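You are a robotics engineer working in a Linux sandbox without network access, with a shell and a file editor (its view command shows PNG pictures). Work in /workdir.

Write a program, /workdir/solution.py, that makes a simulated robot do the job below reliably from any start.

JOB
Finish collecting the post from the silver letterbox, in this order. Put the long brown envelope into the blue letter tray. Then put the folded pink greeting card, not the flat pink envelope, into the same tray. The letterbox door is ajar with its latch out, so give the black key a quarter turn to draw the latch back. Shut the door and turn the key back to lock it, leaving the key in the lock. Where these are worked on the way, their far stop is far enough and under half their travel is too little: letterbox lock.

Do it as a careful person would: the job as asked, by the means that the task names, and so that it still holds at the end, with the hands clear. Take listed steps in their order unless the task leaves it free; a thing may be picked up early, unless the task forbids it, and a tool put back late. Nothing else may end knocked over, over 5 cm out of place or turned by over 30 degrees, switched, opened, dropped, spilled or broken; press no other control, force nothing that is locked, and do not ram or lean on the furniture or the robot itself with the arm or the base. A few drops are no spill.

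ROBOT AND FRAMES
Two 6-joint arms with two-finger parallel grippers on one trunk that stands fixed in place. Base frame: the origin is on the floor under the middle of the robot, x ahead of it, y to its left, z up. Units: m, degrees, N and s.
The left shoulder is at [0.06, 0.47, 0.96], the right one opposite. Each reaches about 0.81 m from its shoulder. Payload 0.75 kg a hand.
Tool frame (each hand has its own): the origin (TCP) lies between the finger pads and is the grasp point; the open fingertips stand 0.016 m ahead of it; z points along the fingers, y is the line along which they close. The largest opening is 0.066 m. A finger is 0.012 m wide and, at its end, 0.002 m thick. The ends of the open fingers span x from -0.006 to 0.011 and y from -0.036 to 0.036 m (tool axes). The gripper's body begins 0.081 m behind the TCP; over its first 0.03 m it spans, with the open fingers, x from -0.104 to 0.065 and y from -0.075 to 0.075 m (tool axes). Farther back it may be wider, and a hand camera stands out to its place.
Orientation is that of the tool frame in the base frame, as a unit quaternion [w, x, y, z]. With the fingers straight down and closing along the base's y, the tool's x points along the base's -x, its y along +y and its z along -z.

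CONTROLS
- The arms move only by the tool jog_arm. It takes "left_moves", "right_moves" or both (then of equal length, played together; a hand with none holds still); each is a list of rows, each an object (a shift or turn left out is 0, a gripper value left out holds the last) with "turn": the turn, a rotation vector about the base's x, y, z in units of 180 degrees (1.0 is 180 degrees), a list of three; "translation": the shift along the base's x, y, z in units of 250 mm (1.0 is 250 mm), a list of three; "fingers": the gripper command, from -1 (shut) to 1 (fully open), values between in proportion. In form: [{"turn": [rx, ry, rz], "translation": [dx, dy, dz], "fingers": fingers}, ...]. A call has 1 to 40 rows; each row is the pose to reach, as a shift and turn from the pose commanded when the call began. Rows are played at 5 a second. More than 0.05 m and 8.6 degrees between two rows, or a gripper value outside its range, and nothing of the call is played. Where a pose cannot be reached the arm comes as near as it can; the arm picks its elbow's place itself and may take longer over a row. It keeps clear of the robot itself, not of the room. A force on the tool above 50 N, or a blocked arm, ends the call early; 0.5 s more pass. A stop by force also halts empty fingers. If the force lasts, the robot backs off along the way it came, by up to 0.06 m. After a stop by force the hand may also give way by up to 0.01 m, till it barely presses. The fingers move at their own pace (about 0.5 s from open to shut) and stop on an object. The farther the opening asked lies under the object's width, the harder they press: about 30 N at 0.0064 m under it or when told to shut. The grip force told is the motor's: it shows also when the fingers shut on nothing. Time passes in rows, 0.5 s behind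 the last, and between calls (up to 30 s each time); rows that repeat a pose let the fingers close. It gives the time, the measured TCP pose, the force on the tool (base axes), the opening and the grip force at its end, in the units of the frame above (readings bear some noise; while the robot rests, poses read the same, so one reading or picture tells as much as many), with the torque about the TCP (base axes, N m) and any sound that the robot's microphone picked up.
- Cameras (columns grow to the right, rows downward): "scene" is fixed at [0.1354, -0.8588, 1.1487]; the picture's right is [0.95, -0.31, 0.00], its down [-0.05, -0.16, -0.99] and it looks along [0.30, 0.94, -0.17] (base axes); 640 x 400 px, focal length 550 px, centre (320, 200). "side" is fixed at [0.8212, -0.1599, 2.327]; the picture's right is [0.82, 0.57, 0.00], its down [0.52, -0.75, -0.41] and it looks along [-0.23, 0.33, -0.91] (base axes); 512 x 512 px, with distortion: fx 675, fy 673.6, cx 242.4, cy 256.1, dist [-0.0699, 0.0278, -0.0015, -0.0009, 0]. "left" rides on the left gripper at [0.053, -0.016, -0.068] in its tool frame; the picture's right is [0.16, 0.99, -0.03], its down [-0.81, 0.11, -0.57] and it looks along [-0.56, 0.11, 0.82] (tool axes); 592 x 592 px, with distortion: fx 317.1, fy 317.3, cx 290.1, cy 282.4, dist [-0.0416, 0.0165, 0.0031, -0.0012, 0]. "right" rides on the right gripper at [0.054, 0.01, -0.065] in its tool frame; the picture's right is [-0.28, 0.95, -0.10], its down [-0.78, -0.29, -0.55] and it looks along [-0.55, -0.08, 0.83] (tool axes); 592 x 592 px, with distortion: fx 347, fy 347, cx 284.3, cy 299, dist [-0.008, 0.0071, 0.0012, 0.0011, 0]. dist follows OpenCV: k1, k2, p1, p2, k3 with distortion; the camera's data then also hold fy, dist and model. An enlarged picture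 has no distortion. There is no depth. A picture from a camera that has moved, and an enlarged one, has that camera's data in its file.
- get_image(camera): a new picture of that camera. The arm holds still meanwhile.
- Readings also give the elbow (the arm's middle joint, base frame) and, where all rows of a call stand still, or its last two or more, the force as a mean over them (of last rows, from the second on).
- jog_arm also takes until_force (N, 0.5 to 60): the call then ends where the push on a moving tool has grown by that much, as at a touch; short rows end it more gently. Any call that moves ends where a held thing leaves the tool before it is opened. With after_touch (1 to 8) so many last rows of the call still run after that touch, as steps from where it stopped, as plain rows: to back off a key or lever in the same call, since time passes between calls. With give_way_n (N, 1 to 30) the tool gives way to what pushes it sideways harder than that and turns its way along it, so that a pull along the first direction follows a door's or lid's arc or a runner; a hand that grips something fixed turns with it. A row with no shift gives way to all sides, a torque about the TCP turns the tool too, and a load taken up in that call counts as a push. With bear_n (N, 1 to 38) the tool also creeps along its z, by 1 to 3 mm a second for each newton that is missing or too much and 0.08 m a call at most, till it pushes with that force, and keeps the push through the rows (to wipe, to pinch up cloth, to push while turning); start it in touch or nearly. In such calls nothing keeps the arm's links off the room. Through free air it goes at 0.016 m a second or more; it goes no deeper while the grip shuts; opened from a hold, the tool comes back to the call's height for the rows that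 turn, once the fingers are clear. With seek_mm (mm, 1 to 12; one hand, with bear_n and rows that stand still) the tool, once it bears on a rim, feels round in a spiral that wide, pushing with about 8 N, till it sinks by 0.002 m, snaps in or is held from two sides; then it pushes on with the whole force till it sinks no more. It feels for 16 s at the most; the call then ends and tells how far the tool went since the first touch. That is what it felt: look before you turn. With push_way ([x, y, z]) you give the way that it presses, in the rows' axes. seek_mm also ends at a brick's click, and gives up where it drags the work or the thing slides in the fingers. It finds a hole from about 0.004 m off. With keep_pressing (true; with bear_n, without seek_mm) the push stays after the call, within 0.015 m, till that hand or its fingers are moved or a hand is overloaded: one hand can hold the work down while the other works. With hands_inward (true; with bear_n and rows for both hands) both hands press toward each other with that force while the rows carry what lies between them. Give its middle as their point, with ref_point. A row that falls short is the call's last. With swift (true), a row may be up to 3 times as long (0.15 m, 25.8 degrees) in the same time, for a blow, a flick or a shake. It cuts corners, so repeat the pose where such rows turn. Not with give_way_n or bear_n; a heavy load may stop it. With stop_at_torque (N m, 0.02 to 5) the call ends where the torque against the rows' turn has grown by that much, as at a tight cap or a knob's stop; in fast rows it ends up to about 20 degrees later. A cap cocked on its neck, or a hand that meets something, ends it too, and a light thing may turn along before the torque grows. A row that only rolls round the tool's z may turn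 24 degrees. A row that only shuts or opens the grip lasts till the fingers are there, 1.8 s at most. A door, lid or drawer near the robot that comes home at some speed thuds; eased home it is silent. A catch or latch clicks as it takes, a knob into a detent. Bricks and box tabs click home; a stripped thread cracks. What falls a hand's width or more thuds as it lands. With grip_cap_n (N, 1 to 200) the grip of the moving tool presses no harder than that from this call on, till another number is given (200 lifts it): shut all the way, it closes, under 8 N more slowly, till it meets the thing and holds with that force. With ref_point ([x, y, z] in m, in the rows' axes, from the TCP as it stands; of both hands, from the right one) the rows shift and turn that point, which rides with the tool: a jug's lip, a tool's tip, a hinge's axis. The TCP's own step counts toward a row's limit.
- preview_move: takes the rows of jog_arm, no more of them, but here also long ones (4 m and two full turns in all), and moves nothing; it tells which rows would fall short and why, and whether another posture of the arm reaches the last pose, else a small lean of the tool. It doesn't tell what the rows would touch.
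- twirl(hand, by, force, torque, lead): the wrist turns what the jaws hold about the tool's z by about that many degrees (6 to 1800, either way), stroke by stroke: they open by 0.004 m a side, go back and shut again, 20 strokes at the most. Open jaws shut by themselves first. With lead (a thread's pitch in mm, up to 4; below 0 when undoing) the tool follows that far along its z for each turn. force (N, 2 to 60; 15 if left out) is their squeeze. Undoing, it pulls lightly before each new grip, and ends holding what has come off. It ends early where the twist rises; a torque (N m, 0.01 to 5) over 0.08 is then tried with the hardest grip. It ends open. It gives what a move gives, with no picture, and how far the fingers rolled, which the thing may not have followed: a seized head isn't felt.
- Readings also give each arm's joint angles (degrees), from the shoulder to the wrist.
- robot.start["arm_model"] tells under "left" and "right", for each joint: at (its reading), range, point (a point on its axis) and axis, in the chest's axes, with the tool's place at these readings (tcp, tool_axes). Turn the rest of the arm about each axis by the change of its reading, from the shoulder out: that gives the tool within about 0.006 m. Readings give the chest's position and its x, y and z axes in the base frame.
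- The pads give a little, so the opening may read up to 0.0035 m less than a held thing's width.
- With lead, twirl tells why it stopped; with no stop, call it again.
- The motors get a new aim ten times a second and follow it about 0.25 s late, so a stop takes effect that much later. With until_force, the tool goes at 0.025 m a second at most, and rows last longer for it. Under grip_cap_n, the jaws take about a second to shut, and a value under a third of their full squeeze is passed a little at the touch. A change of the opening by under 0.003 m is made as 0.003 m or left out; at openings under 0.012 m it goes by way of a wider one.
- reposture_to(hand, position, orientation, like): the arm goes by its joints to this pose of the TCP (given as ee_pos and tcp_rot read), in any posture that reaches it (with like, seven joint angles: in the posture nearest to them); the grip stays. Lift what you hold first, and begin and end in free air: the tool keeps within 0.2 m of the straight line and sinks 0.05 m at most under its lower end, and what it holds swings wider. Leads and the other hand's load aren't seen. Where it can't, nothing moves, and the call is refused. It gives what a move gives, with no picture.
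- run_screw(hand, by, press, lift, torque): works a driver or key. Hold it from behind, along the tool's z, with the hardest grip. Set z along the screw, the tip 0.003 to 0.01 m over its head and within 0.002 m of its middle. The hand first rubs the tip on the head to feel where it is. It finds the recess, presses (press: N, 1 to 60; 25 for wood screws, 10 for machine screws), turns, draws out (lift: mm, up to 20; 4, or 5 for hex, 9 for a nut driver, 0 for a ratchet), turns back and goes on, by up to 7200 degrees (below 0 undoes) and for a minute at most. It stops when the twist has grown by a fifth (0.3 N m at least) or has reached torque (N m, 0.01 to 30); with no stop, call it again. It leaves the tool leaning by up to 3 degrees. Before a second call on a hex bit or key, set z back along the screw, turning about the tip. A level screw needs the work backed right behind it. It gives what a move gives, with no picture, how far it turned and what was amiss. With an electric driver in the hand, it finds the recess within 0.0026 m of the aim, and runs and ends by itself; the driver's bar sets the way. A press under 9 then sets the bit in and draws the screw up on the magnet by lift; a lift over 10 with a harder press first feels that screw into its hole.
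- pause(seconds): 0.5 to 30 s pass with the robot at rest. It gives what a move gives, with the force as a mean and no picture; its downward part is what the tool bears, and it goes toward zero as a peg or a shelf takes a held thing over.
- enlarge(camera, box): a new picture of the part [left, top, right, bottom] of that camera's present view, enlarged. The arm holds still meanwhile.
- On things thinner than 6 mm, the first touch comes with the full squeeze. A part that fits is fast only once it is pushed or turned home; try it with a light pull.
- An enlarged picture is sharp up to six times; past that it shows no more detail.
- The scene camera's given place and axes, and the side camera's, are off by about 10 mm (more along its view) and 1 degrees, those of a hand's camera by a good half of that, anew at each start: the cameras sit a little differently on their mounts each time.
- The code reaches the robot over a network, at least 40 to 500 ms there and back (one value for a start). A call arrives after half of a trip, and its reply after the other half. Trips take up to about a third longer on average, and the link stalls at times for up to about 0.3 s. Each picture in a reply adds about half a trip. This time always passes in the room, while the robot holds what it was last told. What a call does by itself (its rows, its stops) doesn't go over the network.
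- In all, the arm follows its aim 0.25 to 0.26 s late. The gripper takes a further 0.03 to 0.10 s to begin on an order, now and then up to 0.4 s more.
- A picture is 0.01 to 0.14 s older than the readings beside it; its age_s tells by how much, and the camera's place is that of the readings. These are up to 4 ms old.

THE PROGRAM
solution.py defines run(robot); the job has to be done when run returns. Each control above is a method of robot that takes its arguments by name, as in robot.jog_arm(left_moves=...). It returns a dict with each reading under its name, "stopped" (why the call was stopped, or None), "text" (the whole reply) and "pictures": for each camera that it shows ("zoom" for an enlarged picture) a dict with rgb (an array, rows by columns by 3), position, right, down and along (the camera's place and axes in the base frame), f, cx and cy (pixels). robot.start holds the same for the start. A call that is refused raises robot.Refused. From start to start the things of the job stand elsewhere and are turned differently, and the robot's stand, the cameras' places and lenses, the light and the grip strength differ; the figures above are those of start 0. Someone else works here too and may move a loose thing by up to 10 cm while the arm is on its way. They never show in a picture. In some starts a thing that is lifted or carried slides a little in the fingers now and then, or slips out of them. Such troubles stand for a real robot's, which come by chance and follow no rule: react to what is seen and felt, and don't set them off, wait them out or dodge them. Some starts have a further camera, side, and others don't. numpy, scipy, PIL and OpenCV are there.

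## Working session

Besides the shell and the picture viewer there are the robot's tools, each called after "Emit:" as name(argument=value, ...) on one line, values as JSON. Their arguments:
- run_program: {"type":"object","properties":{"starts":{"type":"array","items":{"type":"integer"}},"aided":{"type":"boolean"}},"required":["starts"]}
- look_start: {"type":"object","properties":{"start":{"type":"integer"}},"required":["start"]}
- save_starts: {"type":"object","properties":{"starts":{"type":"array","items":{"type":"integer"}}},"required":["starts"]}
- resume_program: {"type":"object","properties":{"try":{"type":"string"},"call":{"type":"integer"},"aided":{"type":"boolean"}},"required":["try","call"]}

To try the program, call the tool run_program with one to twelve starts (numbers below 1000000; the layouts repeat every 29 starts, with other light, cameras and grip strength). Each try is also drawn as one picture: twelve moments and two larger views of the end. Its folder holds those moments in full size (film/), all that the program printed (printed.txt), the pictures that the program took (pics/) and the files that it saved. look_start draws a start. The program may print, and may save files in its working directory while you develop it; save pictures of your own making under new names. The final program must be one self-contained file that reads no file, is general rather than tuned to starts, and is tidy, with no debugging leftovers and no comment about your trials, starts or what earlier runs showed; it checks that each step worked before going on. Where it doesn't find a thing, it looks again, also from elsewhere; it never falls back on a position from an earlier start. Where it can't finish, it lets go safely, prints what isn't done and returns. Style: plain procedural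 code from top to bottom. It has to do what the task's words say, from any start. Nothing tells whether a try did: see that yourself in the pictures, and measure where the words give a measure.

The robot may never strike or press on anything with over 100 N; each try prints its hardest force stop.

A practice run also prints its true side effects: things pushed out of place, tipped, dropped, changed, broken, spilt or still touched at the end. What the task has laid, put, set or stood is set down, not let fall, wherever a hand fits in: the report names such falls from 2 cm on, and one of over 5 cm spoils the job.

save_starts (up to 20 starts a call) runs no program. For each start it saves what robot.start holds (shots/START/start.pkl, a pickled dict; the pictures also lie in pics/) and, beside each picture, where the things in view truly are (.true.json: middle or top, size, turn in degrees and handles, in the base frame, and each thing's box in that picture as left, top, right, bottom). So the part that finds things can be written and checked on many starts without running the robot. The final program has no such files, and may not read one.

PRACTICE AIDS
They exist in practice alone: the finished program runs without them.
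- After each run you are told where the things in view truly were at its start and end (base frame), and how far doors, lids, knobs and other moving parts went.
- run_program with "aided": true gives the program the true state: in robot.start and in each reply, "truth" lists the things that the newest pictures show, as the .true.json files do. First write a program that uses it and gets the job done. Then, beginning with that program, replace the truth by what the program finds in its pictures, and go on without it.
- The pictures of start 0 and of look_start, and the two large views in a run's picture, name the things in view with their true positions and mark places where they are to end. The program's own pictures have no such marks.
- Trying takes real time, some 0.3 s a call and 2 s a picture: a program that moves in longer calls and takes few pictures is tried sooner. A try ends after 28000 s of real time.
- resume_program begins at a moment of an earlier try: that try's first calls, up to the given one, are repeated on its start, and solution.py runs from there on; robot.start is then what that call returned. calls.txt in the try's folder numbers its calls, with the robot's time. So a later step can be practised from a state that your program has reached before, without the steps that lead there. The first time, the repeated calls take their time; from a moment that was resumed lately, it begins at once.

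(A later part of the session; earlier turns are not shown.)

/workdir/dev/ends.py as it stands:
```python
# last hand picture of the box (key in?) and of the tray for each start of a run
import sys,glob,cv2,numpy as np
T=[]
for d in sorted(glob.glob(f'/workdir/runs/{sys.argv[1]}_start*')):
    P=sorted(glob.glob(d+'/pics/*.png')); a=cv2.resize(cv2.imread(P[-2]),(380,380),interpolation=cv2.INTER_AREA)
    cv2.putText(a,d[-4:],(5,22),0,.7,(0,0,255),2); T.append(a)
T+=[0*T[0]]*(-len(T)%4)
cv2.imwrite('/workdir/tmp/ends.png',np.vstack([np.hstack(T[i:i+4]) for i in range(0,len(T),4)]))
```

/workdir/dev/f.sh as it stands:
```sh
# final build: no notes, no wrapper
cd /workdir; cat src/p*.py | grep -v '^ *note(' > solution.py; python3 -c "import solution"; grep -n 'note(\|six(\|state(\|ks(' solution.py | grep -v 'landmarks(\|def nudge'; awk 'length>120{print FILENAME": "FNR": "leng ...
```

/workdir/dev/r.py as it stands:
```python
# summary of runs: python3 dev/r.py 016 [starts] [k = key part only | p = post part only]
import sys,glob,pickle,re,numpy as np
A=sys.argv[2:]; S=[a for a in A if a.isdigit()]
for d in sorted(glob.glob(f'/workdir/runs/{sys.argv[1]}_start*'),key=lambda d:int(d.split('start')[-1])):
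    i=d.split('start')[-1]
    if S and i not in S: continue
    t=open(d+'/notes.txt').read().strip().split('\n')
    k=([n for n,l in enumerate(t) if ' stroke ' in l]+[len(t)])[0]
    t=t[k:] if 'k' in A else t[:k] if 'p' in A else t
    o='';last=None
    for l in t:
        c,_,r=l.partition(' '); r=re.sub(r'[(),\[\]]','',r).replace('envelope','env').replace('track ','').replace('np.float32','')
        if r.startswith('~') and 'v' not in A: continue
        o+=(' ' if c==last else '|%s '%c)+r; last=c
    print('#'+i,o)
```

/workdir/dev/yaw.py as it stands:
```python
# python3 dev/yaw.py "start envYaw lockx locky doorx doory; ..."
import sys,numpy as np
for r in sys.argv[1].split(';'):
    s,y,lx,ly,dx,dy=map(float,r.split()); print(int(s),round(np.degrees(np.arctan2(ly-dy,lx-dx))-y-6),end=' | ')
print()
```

```bash
cd /workdir; cp -r src src_089; python3 dev/g.py 089; sh dev/f.sh; cp solution.py final_090.py; awk 'length>120' solution.py; diff final_081.py solution.py
```

```text
6012/9  16El 39Cl 57chi72 63chi77 79K 95P 110K | box 6mm +2 -3,-1 t2
6019/16  19El 43Cl 69P 84K 106K | box 9mm +3 -2,0 t2
6023/20  22El 46Cl 72P 88K 112K | box 8mm +3 -4,0 t2
6034/2  22El 45Cl 77P 91K 114K | box 2mm +3 -2,0 t2
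6059/27  19El 35chi35 42Cl 69P 84K 106K | box 7mm +3 -3,0 t2
6088/27  19El 35chi71 50Cl 83P 97K 118K | box 8mm +1 -2,0 t2
6092/2  22El 45Cl 48?c 53Cl 85P 99K 115A 123K | box 1mm +5 -3,0 t2
6100/10  19El 41Cl 67P 82K 103K | box 3mm +2 -2,-1 t2
6101/11  19El 32A 43Cl 69P 70A 86K 108K | box 3mm +3 -3,0 t2
6110/20  19El 43Cl 69P 86K 109K | box 12mm +1 -2,0 t2
6131/12  16El 45Cr 70Cl 104K 121P 136K | box 5mm +4 -3,0 t2
6135/16  19El 43Clddddddd 72P 86K 107K | box 2mm +3 -3,0 t2
1789 solution.py
117a118,123
> def wrist_radius(joints):
>     """How far the wrist is out from the waist's axis; near that axis the waist won't keep still."""
>     shoulder, elbow = np.radians(joints[..., 1]), np.radians(joints[..., 2])
>     return UPPER_ARM * np.sin(shoulder + np.radians(ELBOW_OFFSET)) + FOREARM * np.sin(shoulder + elbow)
> 
> 
1024a1031
>         costs += strain(wrist_radius(joints) - 0.14, 0.06)
1082c1089
<     points = [(x * length, y * width, 0) for x in (0, 0.5, 1) for y in (-0.5, 0.5)]
---
>     points = [(x * length, y * width, 0) for x in np.linspace(0, 1, 7) for y in (-0.5, 0, 0.5)]
1097c1104
<         np.linspace(-0.06, 0.06, 5), (-0.03, 0, 0.03), range(0, 360, 15), (0, 0.5, 1), (0, 0.1))
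---
>         np.linspace(-0.06, 0.06, 5), np.linspace(-0.04, 0.04, 5), range(0, 360, 15), (0, 0.5, 1), (0, 0.1, 0.17))
1104c1111
<     hanging = shift(-back, 0, 0.12) @ turn(Y, 40 + 200 * back) @ shift(-length)
---
>     hanging = shift(-back, 0, 0.12) @ turn(Y, 40 + 20 * np.sign(back)) @ shift(-length)
1110c1117
<     descent = np.linspace(poses[:, 0], poses[:, 1], 4, axis=1)
---
>     descent = np.linspace(poses[:, 0], poses[:, 1], 7, axis=1)
1112c1119
<     extra += strain(gaps(descent, load_balls(name, sheet), around).min(axis=1), 0.04)
---
>     extra += 4 * strain(gaps(descent, load_balls(name, sheet), around).min(axis=1), 0.04)
```

```bash
cd /workdir && cmp solution.py final_090.py && wc solution.py && python3 -c "import ast;ast.parse(open('solution.py').read())" && python3 dev/r.py 089 6135 k | tail -40
```

```text
 1789 10557 86144 solution.py
#6135 |66 stroke left 20 14 0 0 145 11.5 ajar 25.0 lead 0|69 door 0.0 0 0 0 0 0 0 door 0.23 181 138 -61 -12 26 -31 door 0.14 148 118 -25 -13 12 -17 door 0.18 164 156 -51 -11 41 -53 door 0.2 148 145 -34 -20 29 -65 door 0.13 187 113 -71 2 27 -9 door 0.19 28 -43 -7 1 -3 30|72 door 0.89 9 -6 -5 0 0 0 chi1 BOX 25.0 4.6 L0.0 D25.0 stroke left 20 14 0 0 145 6.0 ajar 25.0 lead 0 push left 0.4 17|76 stroke left 6 6 0 0 145 0.2 ajar 10.0 lead 0|79 door 0.9 1 0 -6 0 0 0 chi2 BOX 10.5 6.4 L0.0 D10.1 stroke left 6 6 0 0 145 0.2 ajar 10.5 lead 0|83 door 0.89 2 2 1 0 1 1 chi0 KEY 0 16 L0.0 D10.1|86 held 0.0044 0.0|88 t52 w6.1 L22.5 D10.1|89 t127 w8.0 L90.0 D10.1|95 door 0.89 -1 -2 1 0 1 1 chi0 KEY 90 17 L90.0 D9.5 s-1/1 stroke left 0 0 0 0 -42 0.2 ajar 9.9 lead -0.0|99 door 0.89 2 1 -5 0 0 0 chi1 BOX 9.5 7.1 L90.0 D9.5 stroke left 0 0 0 0 -42 0.3 ajar 9.5 lead -0.0|104 door 0.88 0 0 2 0 1 0 chi0 KEY 90 15 L90.0 D9.5|107 held 0.0044 0.0|108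 heard: thud|109 t-37 w7.8 L-0.0 D0.0|119 door 0.89 2 1 -1 0 1 1 chi0 KEY 3 16 L0.0 D0.0 s2/1 stroke left 0 0 0 0 -42 0.0 ajar -0.1 lead -0.0|123 door 0.91 1 -1 -2 0 0 0 chi1 BOX 0.5 42.1 L0.1 D0.0|124 END None L0.1 D0.0 -30 t2
```

Emit:
run_program(starts=[6142,6143,6144,6145,6146,6147,6148,6149,6150,6151,6152,6153])

```text
start 6142: the program ran to its end; ended at 239 s after 116 calls; force stops 0; side effects: none; picture: runs/090_start6142/film.png
truly, at the start (base frame, m): brown envelope middle [0.667, 0.157, 1.08], turned -89.0 degrees; in tray middle [0.421, 0.373, 0.801], turned 6.0 degrees; greeting card middle [0.302, -0.191, 0.846], turned 77.0 degrees; letterbox lock middle [0.548, 0.061, 0.919], turned to 0.0 degrees (shut 0.0, open 90.0); letterbox door middle [0.57, 0.13, 0.914], turned to 25.0 degrees (shut 0.0, open 112.0); black key middle [0.536, 0.076, 0.919], turned -24.0 degrees
truly, at the end (base frame, m): brown envelope middle [0.415, 0.35, 0.771], turned -99.0 degrees; in tray middle [0.421, 0.373, 0.801], turned 6.0 degrees; greeting card middle [0.445, 0.34, 0.801], turned 70.0 degrees; letterbox lock middle [0.622, 0.049, 0.919], turned to 0.1 degrees (shut 0.0, open 90.0); letterbox door middle [0.611, 0.12, 0.914], turned to 0.2 degrees (shut 0.0, open 112.0)
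truly, parts that move: letterbox lock turns from 0 (shut) to 90 (open) degrees: 0 at the start, 0 to 90 on the way, 0.1 at the end; letterbox door turns from 0 (shut) to 112 (open) degrees: 25 at the start, -0 to 25 on the way, 0.2 at the end

start 6143: the program ran to its end; ended at 338 s after 150 calls; force stops 0; side effects: none; picture: runs/090_start6143/film.png
truly, at the start (base frame, m): brown envelope middle [0.664, -0.078, 0.95], turned -92.0 degrees; in tray middle [0.525, 0.284, 0.706], turned 85.0 degrees; greeting card middle [0.304, -0.286, 0.745], turned 95.0 degrees; letterbox lock middle [0.555, -0.154, 0.809], turned to 0.0 degrees (shut 0.0, open 90.0); letterbox door middle [0.578, -0.095, 0.805], turned to 25.0 degrees (shut 0.0, open 112.0); black key middle [0.545, -0.14, 0.809], turned -27.0 degrees; letterbox middle [0.653, -0.104, 0.812], turned -92.0 degrees
truly, at the end (base frame, m): brown envelope middle [0.551, 0.278, 0.679], turned -6.0 degrees; in tray middle [0.525, 0.284, 0.706], turned 85.0 degrees; greeting card middle [0.571, 0.268, 0.706], turned -114.0 degrees; letterbox lock middle [0.631, -0.175, 0.809], turned to 0.0 degrees (shut 0.0, open 90.0); letterbox door middle [0.623, -0.112, 0.805], turned to 0.1 degrees (shut 0.0, open 112.0)
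truly, parts that move: letterbox lock turns from 0 (shut) to 90 (open) degrees: 0 at the start, 0 to 90 on the way, 0 at the end; letterbox door turns from 0 (shut) to 112 (open) degrees: 25 at the start, -0 to 25 on the way, 0.1 at the end; cabinet door turns from 0 (shut) to 115 (open) degrees: 0 at the start, 0 to 0 on the way, 0 at the end

start 6144: the program ran to its end; ended at 326 s after 150 calls; force stops 0; side effects: none; picture: runs/090_start6144/film.png
truly, at the start (base frame, m): brown envelope middle [0.67, -0.081, 0.939], turned -85.0 degrees; in tray middle [0.582, 0.216, 0.696], turned -152.0 degrees; greeting card middle [0.446, -0.282, 0.735], turned 81.0 degrees; letterbox lock middle [0.572, -0.168, 0.799], turned to 0.0 degrees (shut 0.0, open 90.0); letterbox door middle [0.587, -0.107, 0.795], turned to 25.0 degrees (shut 0.0, open 112.0); black key middle [0.561, -0.156, 0.799], turned -20.0 degrees
truly, at the end (base frame, m): brown envelope middle [0.583, 0.179, 0.67], turned -87.0 degrees; in tray middle [0.582, 0.216, 0.696], turned -152.0 degrees; greeting card middle [0.581, 0.188, 0.697], turned -148.0 degrees; letterbox lock middle [0.644, -0.173, 0.799], turned to 0.0 degrees (shut 0.0, open 90.0); letterbox door middle [0.629, -0.112, 0.795], turned to -0.0 degrees (shut 0.0, open 112.0)
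truly, parts that move: letterbox lock turns from 0 (shut) to 90 (open) degrees: 0 at the start, 0 to 90 on the way, 0 at the end; letterbox door turns from 0 (shut) to 112 (open) degrees: 25 at the start, -0 to 25 on the way, -0 at the end

start 6145: the program ran to its end; ended at 247 s after 127 calls; force stops 0; side effects: none; picture: runs/090_start6145/film.png
truly, at the start (base frame, m): brown envelope middle [0.636, -0.134, 0.948], turned -93.0 degrees; in tray middle [0.516, 0.169, 0.702], turned 178.0 degrees; greeting card middle [0.369, -0.207, 0.741], turned 25.0 degrees; letterbox lock middle [0.525, -0.207, 0.806], turned to 0.0 degrees (shut 0.0, open 90.0); letterbox door middle [0.549, -0.149, 0.801], turned to 25.0 degrees (shut 0.0, open 112.0); black key middle [0.515, -0.194, 0.806], turned -28.0 degrees; letterbox middle [0.625, -0.161, 0.809], turned -93.0 degrees
truly, at the end (base frame, m): brown envelope middle [0.508, 0.134, 0.675], turned -101.0 degrees; in tray middle [0.516, 0.169, 0.702], turned 178.0 degrees; greeting card middle [0.483, 0.171, 0.702], turned 93.0 degrees; letterbox lock middle [0.601, -0.224, 0.806], turned to 0.1 degrees (shut 0.0, open 90.0); letterbox door middle [0.594, -0.161, 0.801], turned to 0.2 degrees (shut 0.0, open 112.0)
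truly, parts that move: letterbox lock turns from 0 (shut) to 90 (open) degrees: 0 at the start, 0 to 90 on the way, 0.1 at the end; letterbox door turns from 0 (shut) to 112 (open) degrees: 25 at the start, -0 to 25 on the way, 0.2 at the end

start 6146: the program ran to its end; ended at 315 s after 133 calls; force stops 0; side effects: none; picture: runs/090_start6146/film.png
truly, at the start (base frame, m): brown envelope middle [0.448, 0.499, 0.957], turned -46.0 degrees; in tray middle [0.153, 0.638, 0.71], turned 79.0 degrees; greeting card middle [0.493, 0.233, 0.75], turned 78.0 degrees; letterbox lock middle [0.426, 0.368, 0.815], turned to 0.0 degrees (shut 0.0, open 90.0); letterbox door middle [0.4, 0.425, 0.81], turned to 25.0 degrees (shut 0.0, open 112.0); black key middle [0.41, 0.37, 0.815], turned 19.0 degrees; letterbox middle [0.46, 0.473, 0.818], turned -46.0 degrees; kitchen roll middle [0.478, 0.655, 0.781], turned -168.0 degrees
truly, at the end (base frame, m): brown envelope middle [0.121, 0.698, 0.684], turned -8.0 degrees; in tray middle [0.127, 0.654, 0.71], turned 84.0 degrees; greeting card middle [0.109, 0.63, 0.71], turned -164.0 degrees; letterbox lock middle [0.486, 0.404, 0.815], turned to 0.0 degrees (shut 0.0, open 90.0); letterbox door middle [0.437, 0.444, 0.81], turned to -0.0 degrees (shut 0.0, open 112.0); letterbox middle [0.467, 0.474, 0.818], turned -45.0 degrees
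truly, parts that move: letterbox lock turns from 0 (shut) to 90 (open) degrees: 0 at the start, 0 to 90 on the way, 0 at the end; letterbox door turns from 0 (shut) to 112 (open) degrees: 25 at the start, -0 to 25 on the way, -0 at the end

start 6147: the program ran to its end; ended at 395 s after 178 calls; force stops 0; side effects: none; picture: runs/090_start6147/film.png
truly, at the start (base frame, m): brown envelope middle [0.621, -0.247, 1.051], turned -135.0 degrees; in tray middle [0.657, 0.212, 0.779], turned -4.0 degrees; greeting card middle [0.336, -0.13, 0.823], turned -110.0 degrees; letterbox lock middle [0.474, -0.228, 0.894], turned to 0.0 degrees (shut 0.0, open 90.0); letterbox door middle [0.537, -0.197, 0.889], turned to 25.0 degrees (shut 0.0, open 112.0); black key middle [0.476, -0.209, 0.894], turned -70.0 degrees; letterbox middle [0.59, -0.263, 0.898], turned -135.0 degrees
truly, at the end (base frame, m): brown envelope middle [0.646, 0.191, 0.749], turned -92.0 degrees; in tray middle [0.657, 0.212, 0.779], turned -4.0 degrees; greeting card middle [0.645, 0.177, 0.78], turned -3.0 degrees; letterbox door middle [0.56, -0.232, 0.889], turned to 0.0 degrees (shut 0.0, open 112.0); black key middle [0.511, -0.272, 0.894], turned -39.0 degrees
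truly, parts that move: letterbox lock turns from 0 (shut) to 90 (open) degrees: 0 at the start, 0 to 90 on the way, 0 at the end; letterbox door turns from 0 (shut) to 112 (open) degrees: 25 at the start, -0 to 25 on the way, 0 at the end

start 6148: the program ran to its end; ended at 255 s after 122 calls; force stops 0; side effects: none; picture: runs/090_start6148/film.png
truly, at the start (base frame, m): brown envelope middle [0.563, 0.387, 0.968], turned -44.0 degrees; in tray middle [0.408, 0.649, 0.718], turned 127.0 degrees; greeting card middle [0.486, 0.051, 0.758], turned 110.0 degrees; letterbox lock middle [0.546, 0.252, 0.824], turned to 0.0 degrees (shut 0.0, open 90.0); letterbox door middle [0.517, 0.31, 0.819], turned to 25.0 degrees (shut 0.0, open 112.0); letterbox middle [0.577, 0.36, 0.827], turned -44.0 degrees; black key middle [0.529, 0.254, 0.824], turned 21.0 degrees
truly, at the end (base frame, m): brown envelope middle [0.446, 0.635, 0.691], turned 35.0 degrees; in tray middle [0.408, 0.649, 0.718], turned 127.0 degrees; greeting card middle [0.399, 0.659, 0.718], turned -50.0 degrees; letterbox lock middle [0.599, 0.29, 0.824], turned to 0.0 degrees (shut 0.0, open 90.0); letterbox door middle [0.547, 0.328, 0.819], turned to 0.0 degrees (shut 0.0, open 112.0)
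truly, parts that move: letterbox lock turns from 0 (shut) to 90 (open) degrees: 0 at the start, 0 to 90 on the way, 0 at the end; letterbox door turns from 0 (shut) to 112 (open) degrees: 25 at the start, -0 to 25 on the way, 0 at the end

start 6149: the program ran to its end; ended at 424 s after 170 calls; force stops 0; side effects: none; picture: runs/090_start6149/film.png
truly, at the start (base frame, m): brown envelope middle [0.663, -0.139, 1.042], turned -96.0 degrees; in tray middle [0.472, 0.233, 0.773], turned 60.0 degrees; greeting card middle [0.385, -0.301, 0.817], turned -12.0 degrees; letterbox lock middle [0.538, -0.216, 0.887], turned to 0.0 degrees (shut 0.0, open 90.0); letterbox door middle [0.567, -0.153, 0.882], turned to 25.0 degrees (shut 0.0, open 112.0); black key middle [0.528, -0.2, 0.887], turned -31.0 degrees
truly, at the end (base frame, m): brown envelope middle [0.483, 0.197, 0.744], turned -31.0 degrees; in tray middle [0.472, 0.233, 0.773], turned 60.0 degrees; greeting card middle [0.455, 0.192, 0.774], turned 34.0 degrees; letterbox lock middle [0.615, -0.232, 0.887], turned to 0.9 degrees (shut 0.0, open 90.0); letterbox door middle [0.612, -0.163, 0.882], turned to 0.0 degrees (shut 0.0, open 112.0)
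truly, parts that move: letterbox lock turns from 0 (shut) to 90 (open) degrees: 0 at the start, 0 to 90 on the way, 0.9 at the end; letterbox door turns from 0 (shut) to 112 (open) degrees: 25 at the start, -0 to 25 on the way, 0 at the end

start 6150: the program ran to its end; ended at 285 s after 135 calls; force stops 0; side effects: none; picture: runs/090_start6150/film.png
truly, at the start (base frame, m): brown envelope middle [0.435, 0.487, 0.975], turned -48.0 degrees; in tray middle [0.148, 0.662, 0.725], turned 143.0 degrees; greeting card middle [0.309, 0.054, 0.765], turned -91.0 degrees; letterbox lock middle [0.408, 0.354, 0.831], turned to 0.0 degrees (shut 0.0, open 90.0); letterbox door middle [0.383, 0.413, 0.826], turned to 25.0 degrees (shut 0.0, open 112.0); black key middle [0.391, 0.357, 0.831], turned 17.0 degrees; letterbox middle [0.446, 0.459, 0.834], turned -48.0 degrees
truly, at the end (base frame, m): brown envelope middle [0.128, 0.715, 0.698], turned -128.0 degrees; in tray middle [0.148, 0.662, 0.725], turned 143.0 degrees; greeting card middle [0.135, 0.669, 0.725], turned -42.0 degrees; letterbox lock middle [0.47, 0.388, 0.831], turned to 0.0 degrees (shut 0.0, open 90.0); letterbox door middle [0.42, 0.43, 0.826], turned to -0.0 degrees (shut 0.0, open 112.0); letterbox middle [0.451, 0.46, 0.834], turned -46.0 degrees; black key middle [0.454, 0.383, 0.831], turned 47.0 degrees
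truly, parts that move: letterbox lock turns from 0 (shut) to 90 (open) degrees: 0 at the start, 0 to 90 on the way, 0 at the end; letterbox door turns from 0 (shut) to 112 (open) degrees: 25 at the start, -0 to 25 on the way, -0 at the end

start 6151: the program ran to its end; ended at 278 s after 131 calls; force stops 0; side effects: none; picture: runs/090_start6151/film.png
truly, at the start (base frame, m): brown envelope middle [0.361, 0.642, 1.054], turned -41.0 degrees; in tray middle [0.08, 0.86, 0.785], turned 129.0 degrees; greeting card middle [0.458, 0.184, 0.828], turned -38.0 degrees; letterbox lock middle [0.353, 0.496, 0.899], turned to 0.0 degrees (shut 0.0, open 90.0); letterbox door middle [0.318, 0.556, 0.894], turned to 25.0 degrees (shut 0.0, open 112.0); black key middle [0.335, 0.496, 0.899], turned 24.0 degrees; letterbox middle [0.378, 0.614, 0.902], turned -41.0 degrees
truly, at the end (base frame, m): brown envelope middle [0.106, 0.87, 0.756], turned 24.0 degrees; in tray middle [0.08, 0.86, 0.785], turned 129.0 degrees; greeting card middle [0.108, 0.888, 0.785], turned -49.0 degrees; letterbox lock middle [0.408, 0.542, 0.899], turned to 0.1 degrees (shut 0.0, open 90.0); letterbox door middle [0.349, 0.578, 0.894], turned to 0.2 degrees (shut 0.0, open 112.0); black key middle [0.391, 0.533, 0.899], turned 53.0 degrees; letterbox middle [0.377, 0.615, 0.902], turned -38.0 degrees
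truly, parts that move: letterbox lock turns from 0 (shut) to 90 (open) degrees: 0 at the start, 0 to 90 on the way, 0.1 at the end; letterbox door turns from 0 (shut) to 112 (open) degrees: 25 at the start, -0 to 25 on the way, 0.2 at the end; top drawer slides from 0 (shut) to 393 (open) mm: 0 at the start, 0 to 0 on the way, 0 at the end

start 6152: the program ran to its end; ended at 285 s after 128 calls; force stops 0; side effects: none; picture: runs/090_start6152/film.png
truly, at the start (base frame, m): brown envelope middle [0.651, 0.073, 0.984], turned -88.0 degrees; in tray middle [0.555, 0.415, 0.731], turned 137.0 degrees; greeting card middle [0.47, -0.213, 0.772], turned 74.0 degrees; letterbox lock middle [0.544, -0.013, 0.838], turned to 0.0 degrees (shut 0.0, open 90.0); letterbox door middle [0.563, 0.05, 0.833], turned to 25.0 degrees (shut 0.0, open 112.0); black key middle [0.533, 0.001, 0.838], turned -23.0 degrees; letterbox middle [0.642, 0.044, 0.842], turned -88.0 degrees
truly, at the end (base frame, m): brown envelope middle [0.602, 0.408, 0.704], turned 52.0 degrees; in tray middle [0.555, 0.415, 0.731], turned 137.0 degrees; greeting card middle [0.576, 0.407, 0.731], turned -135.0 degrees; letterbox lock middle [0.619, -0.02, 0.838], turned to 0.0 degrees (shut 0.0, open 90.0); letterbox door middle [0.605, 0.044, 0.833], turned to 0.1 degrees (shut 0.0, open 112.0)
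truly, parts that move: letterbox lock turns from 0 (shut) to 90 (open) degrees: 0 at the start, 0 to 90 on the way, 0 at the end; letterbox door turns from 0 (shut) to 112 (open) degrees: 25 at the start, -0 to 25 on the way, 0.1 at the end

start 6153: the program ran to its end; ended at 379 s after 180 calls; force stops 0; side effects: none; picture: runs/090_start6153/film.png
truly, at the start (base frame, m): brown envelope middle [0.66, 0.052, 0.965], turned -87.0 degrees; in tray middle [0.394, 0.347, 0.715], turned -154.0 degrees; greeting card middle [0.489, -0.204, 0.755], turned 130.0 degrees; letterbox lock middle [0.556, -0.035, 0.821], turned to 0.0 degrees (shut 0.0, open 90.0); letterbox door middle [0.574, 0.027, 0.816], turned to 25.0 degrees (shut 0.0, open 112.0); black key middle [0.545, -0.022, 0.821], turned -22.0 degrees
truly, at the end (base frame, m): brown envelope middle [0.398, 0.351, 0.688], turned -79.0 degrees; in tray middle [0.394, 0.347, 0.715], turned -154.0 degrees; greeting card middle [0.413, 0.305, 0.715], turned -157.0 degrees; letterbox lock middle [0.64, -0.039, 0.821], turned to 0.1 degrees (shut 0.0, open 90.0); letterbox door middle [0.61, 0.018, 0.816], turned to 0.2 degrees (shut 0.0, open 112.0)
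truly, parts that move: letterbox lock turns from 0 (shut) to 90 (open) degrees: 0 at the start, 0 to 90 on the way, 0.1 at the end; letterbox door turns from 0 (shut) to 112 (open) degrees: 25 at the start, -0 to 25 on the way, 0.2 at the end
```

```bash
cd /workdir && cmp solution.py final_090.py; for d in runs/090_start*; do echo "$d: $(cat $d/printed.txt | tr '\n' ' ' | cut -c1-200)"; done; python3 dev/yaw.py "6142 -89 0.622 0.049 0.611 0.12; 6143 -92 0.631 -0.175 0.623 -0.112; 6144 -85 0.644 -0.173 0.629 -0.112; 6145 -93 0.601 -0.224 0.594 -0.161; 6146 -46 0.486 0.404 0.437 0.444; 6148 -44 0.599 0.29 0.547 0.328; 6149 -96 0.615 -0.232 0.612 -0.163; 6150 -48 0.47 0.388 0.42 0.43; 6151 -41 0.408 0.542 0.349 0.578; 6152 -88 0.619 -0.02 0.605 0.044; 6153 -87 0.64 -0.039 0.61 0.018"; python3 dev/ends.py 090
```

```text
runs/090_start6142: 
runs/090_start6143: 
runs/090_start6144: 
runs/090_start6145: 
runs/090_start6146: 
runs/090_start6147: 
runs/090_start6148: 
runs/090_start6149: 
runs/090_start6150: 
runs/090_start6151: 
runs/090_start6152: 
runs/090_start6153: 
6142 2 | 6143 3 | 6144 3 | 6145 3 | 6146 1 | 6148 2 | 6149 2 | 6150 2 | 6151 4 | 6152 4 | 6153 19 | 
```

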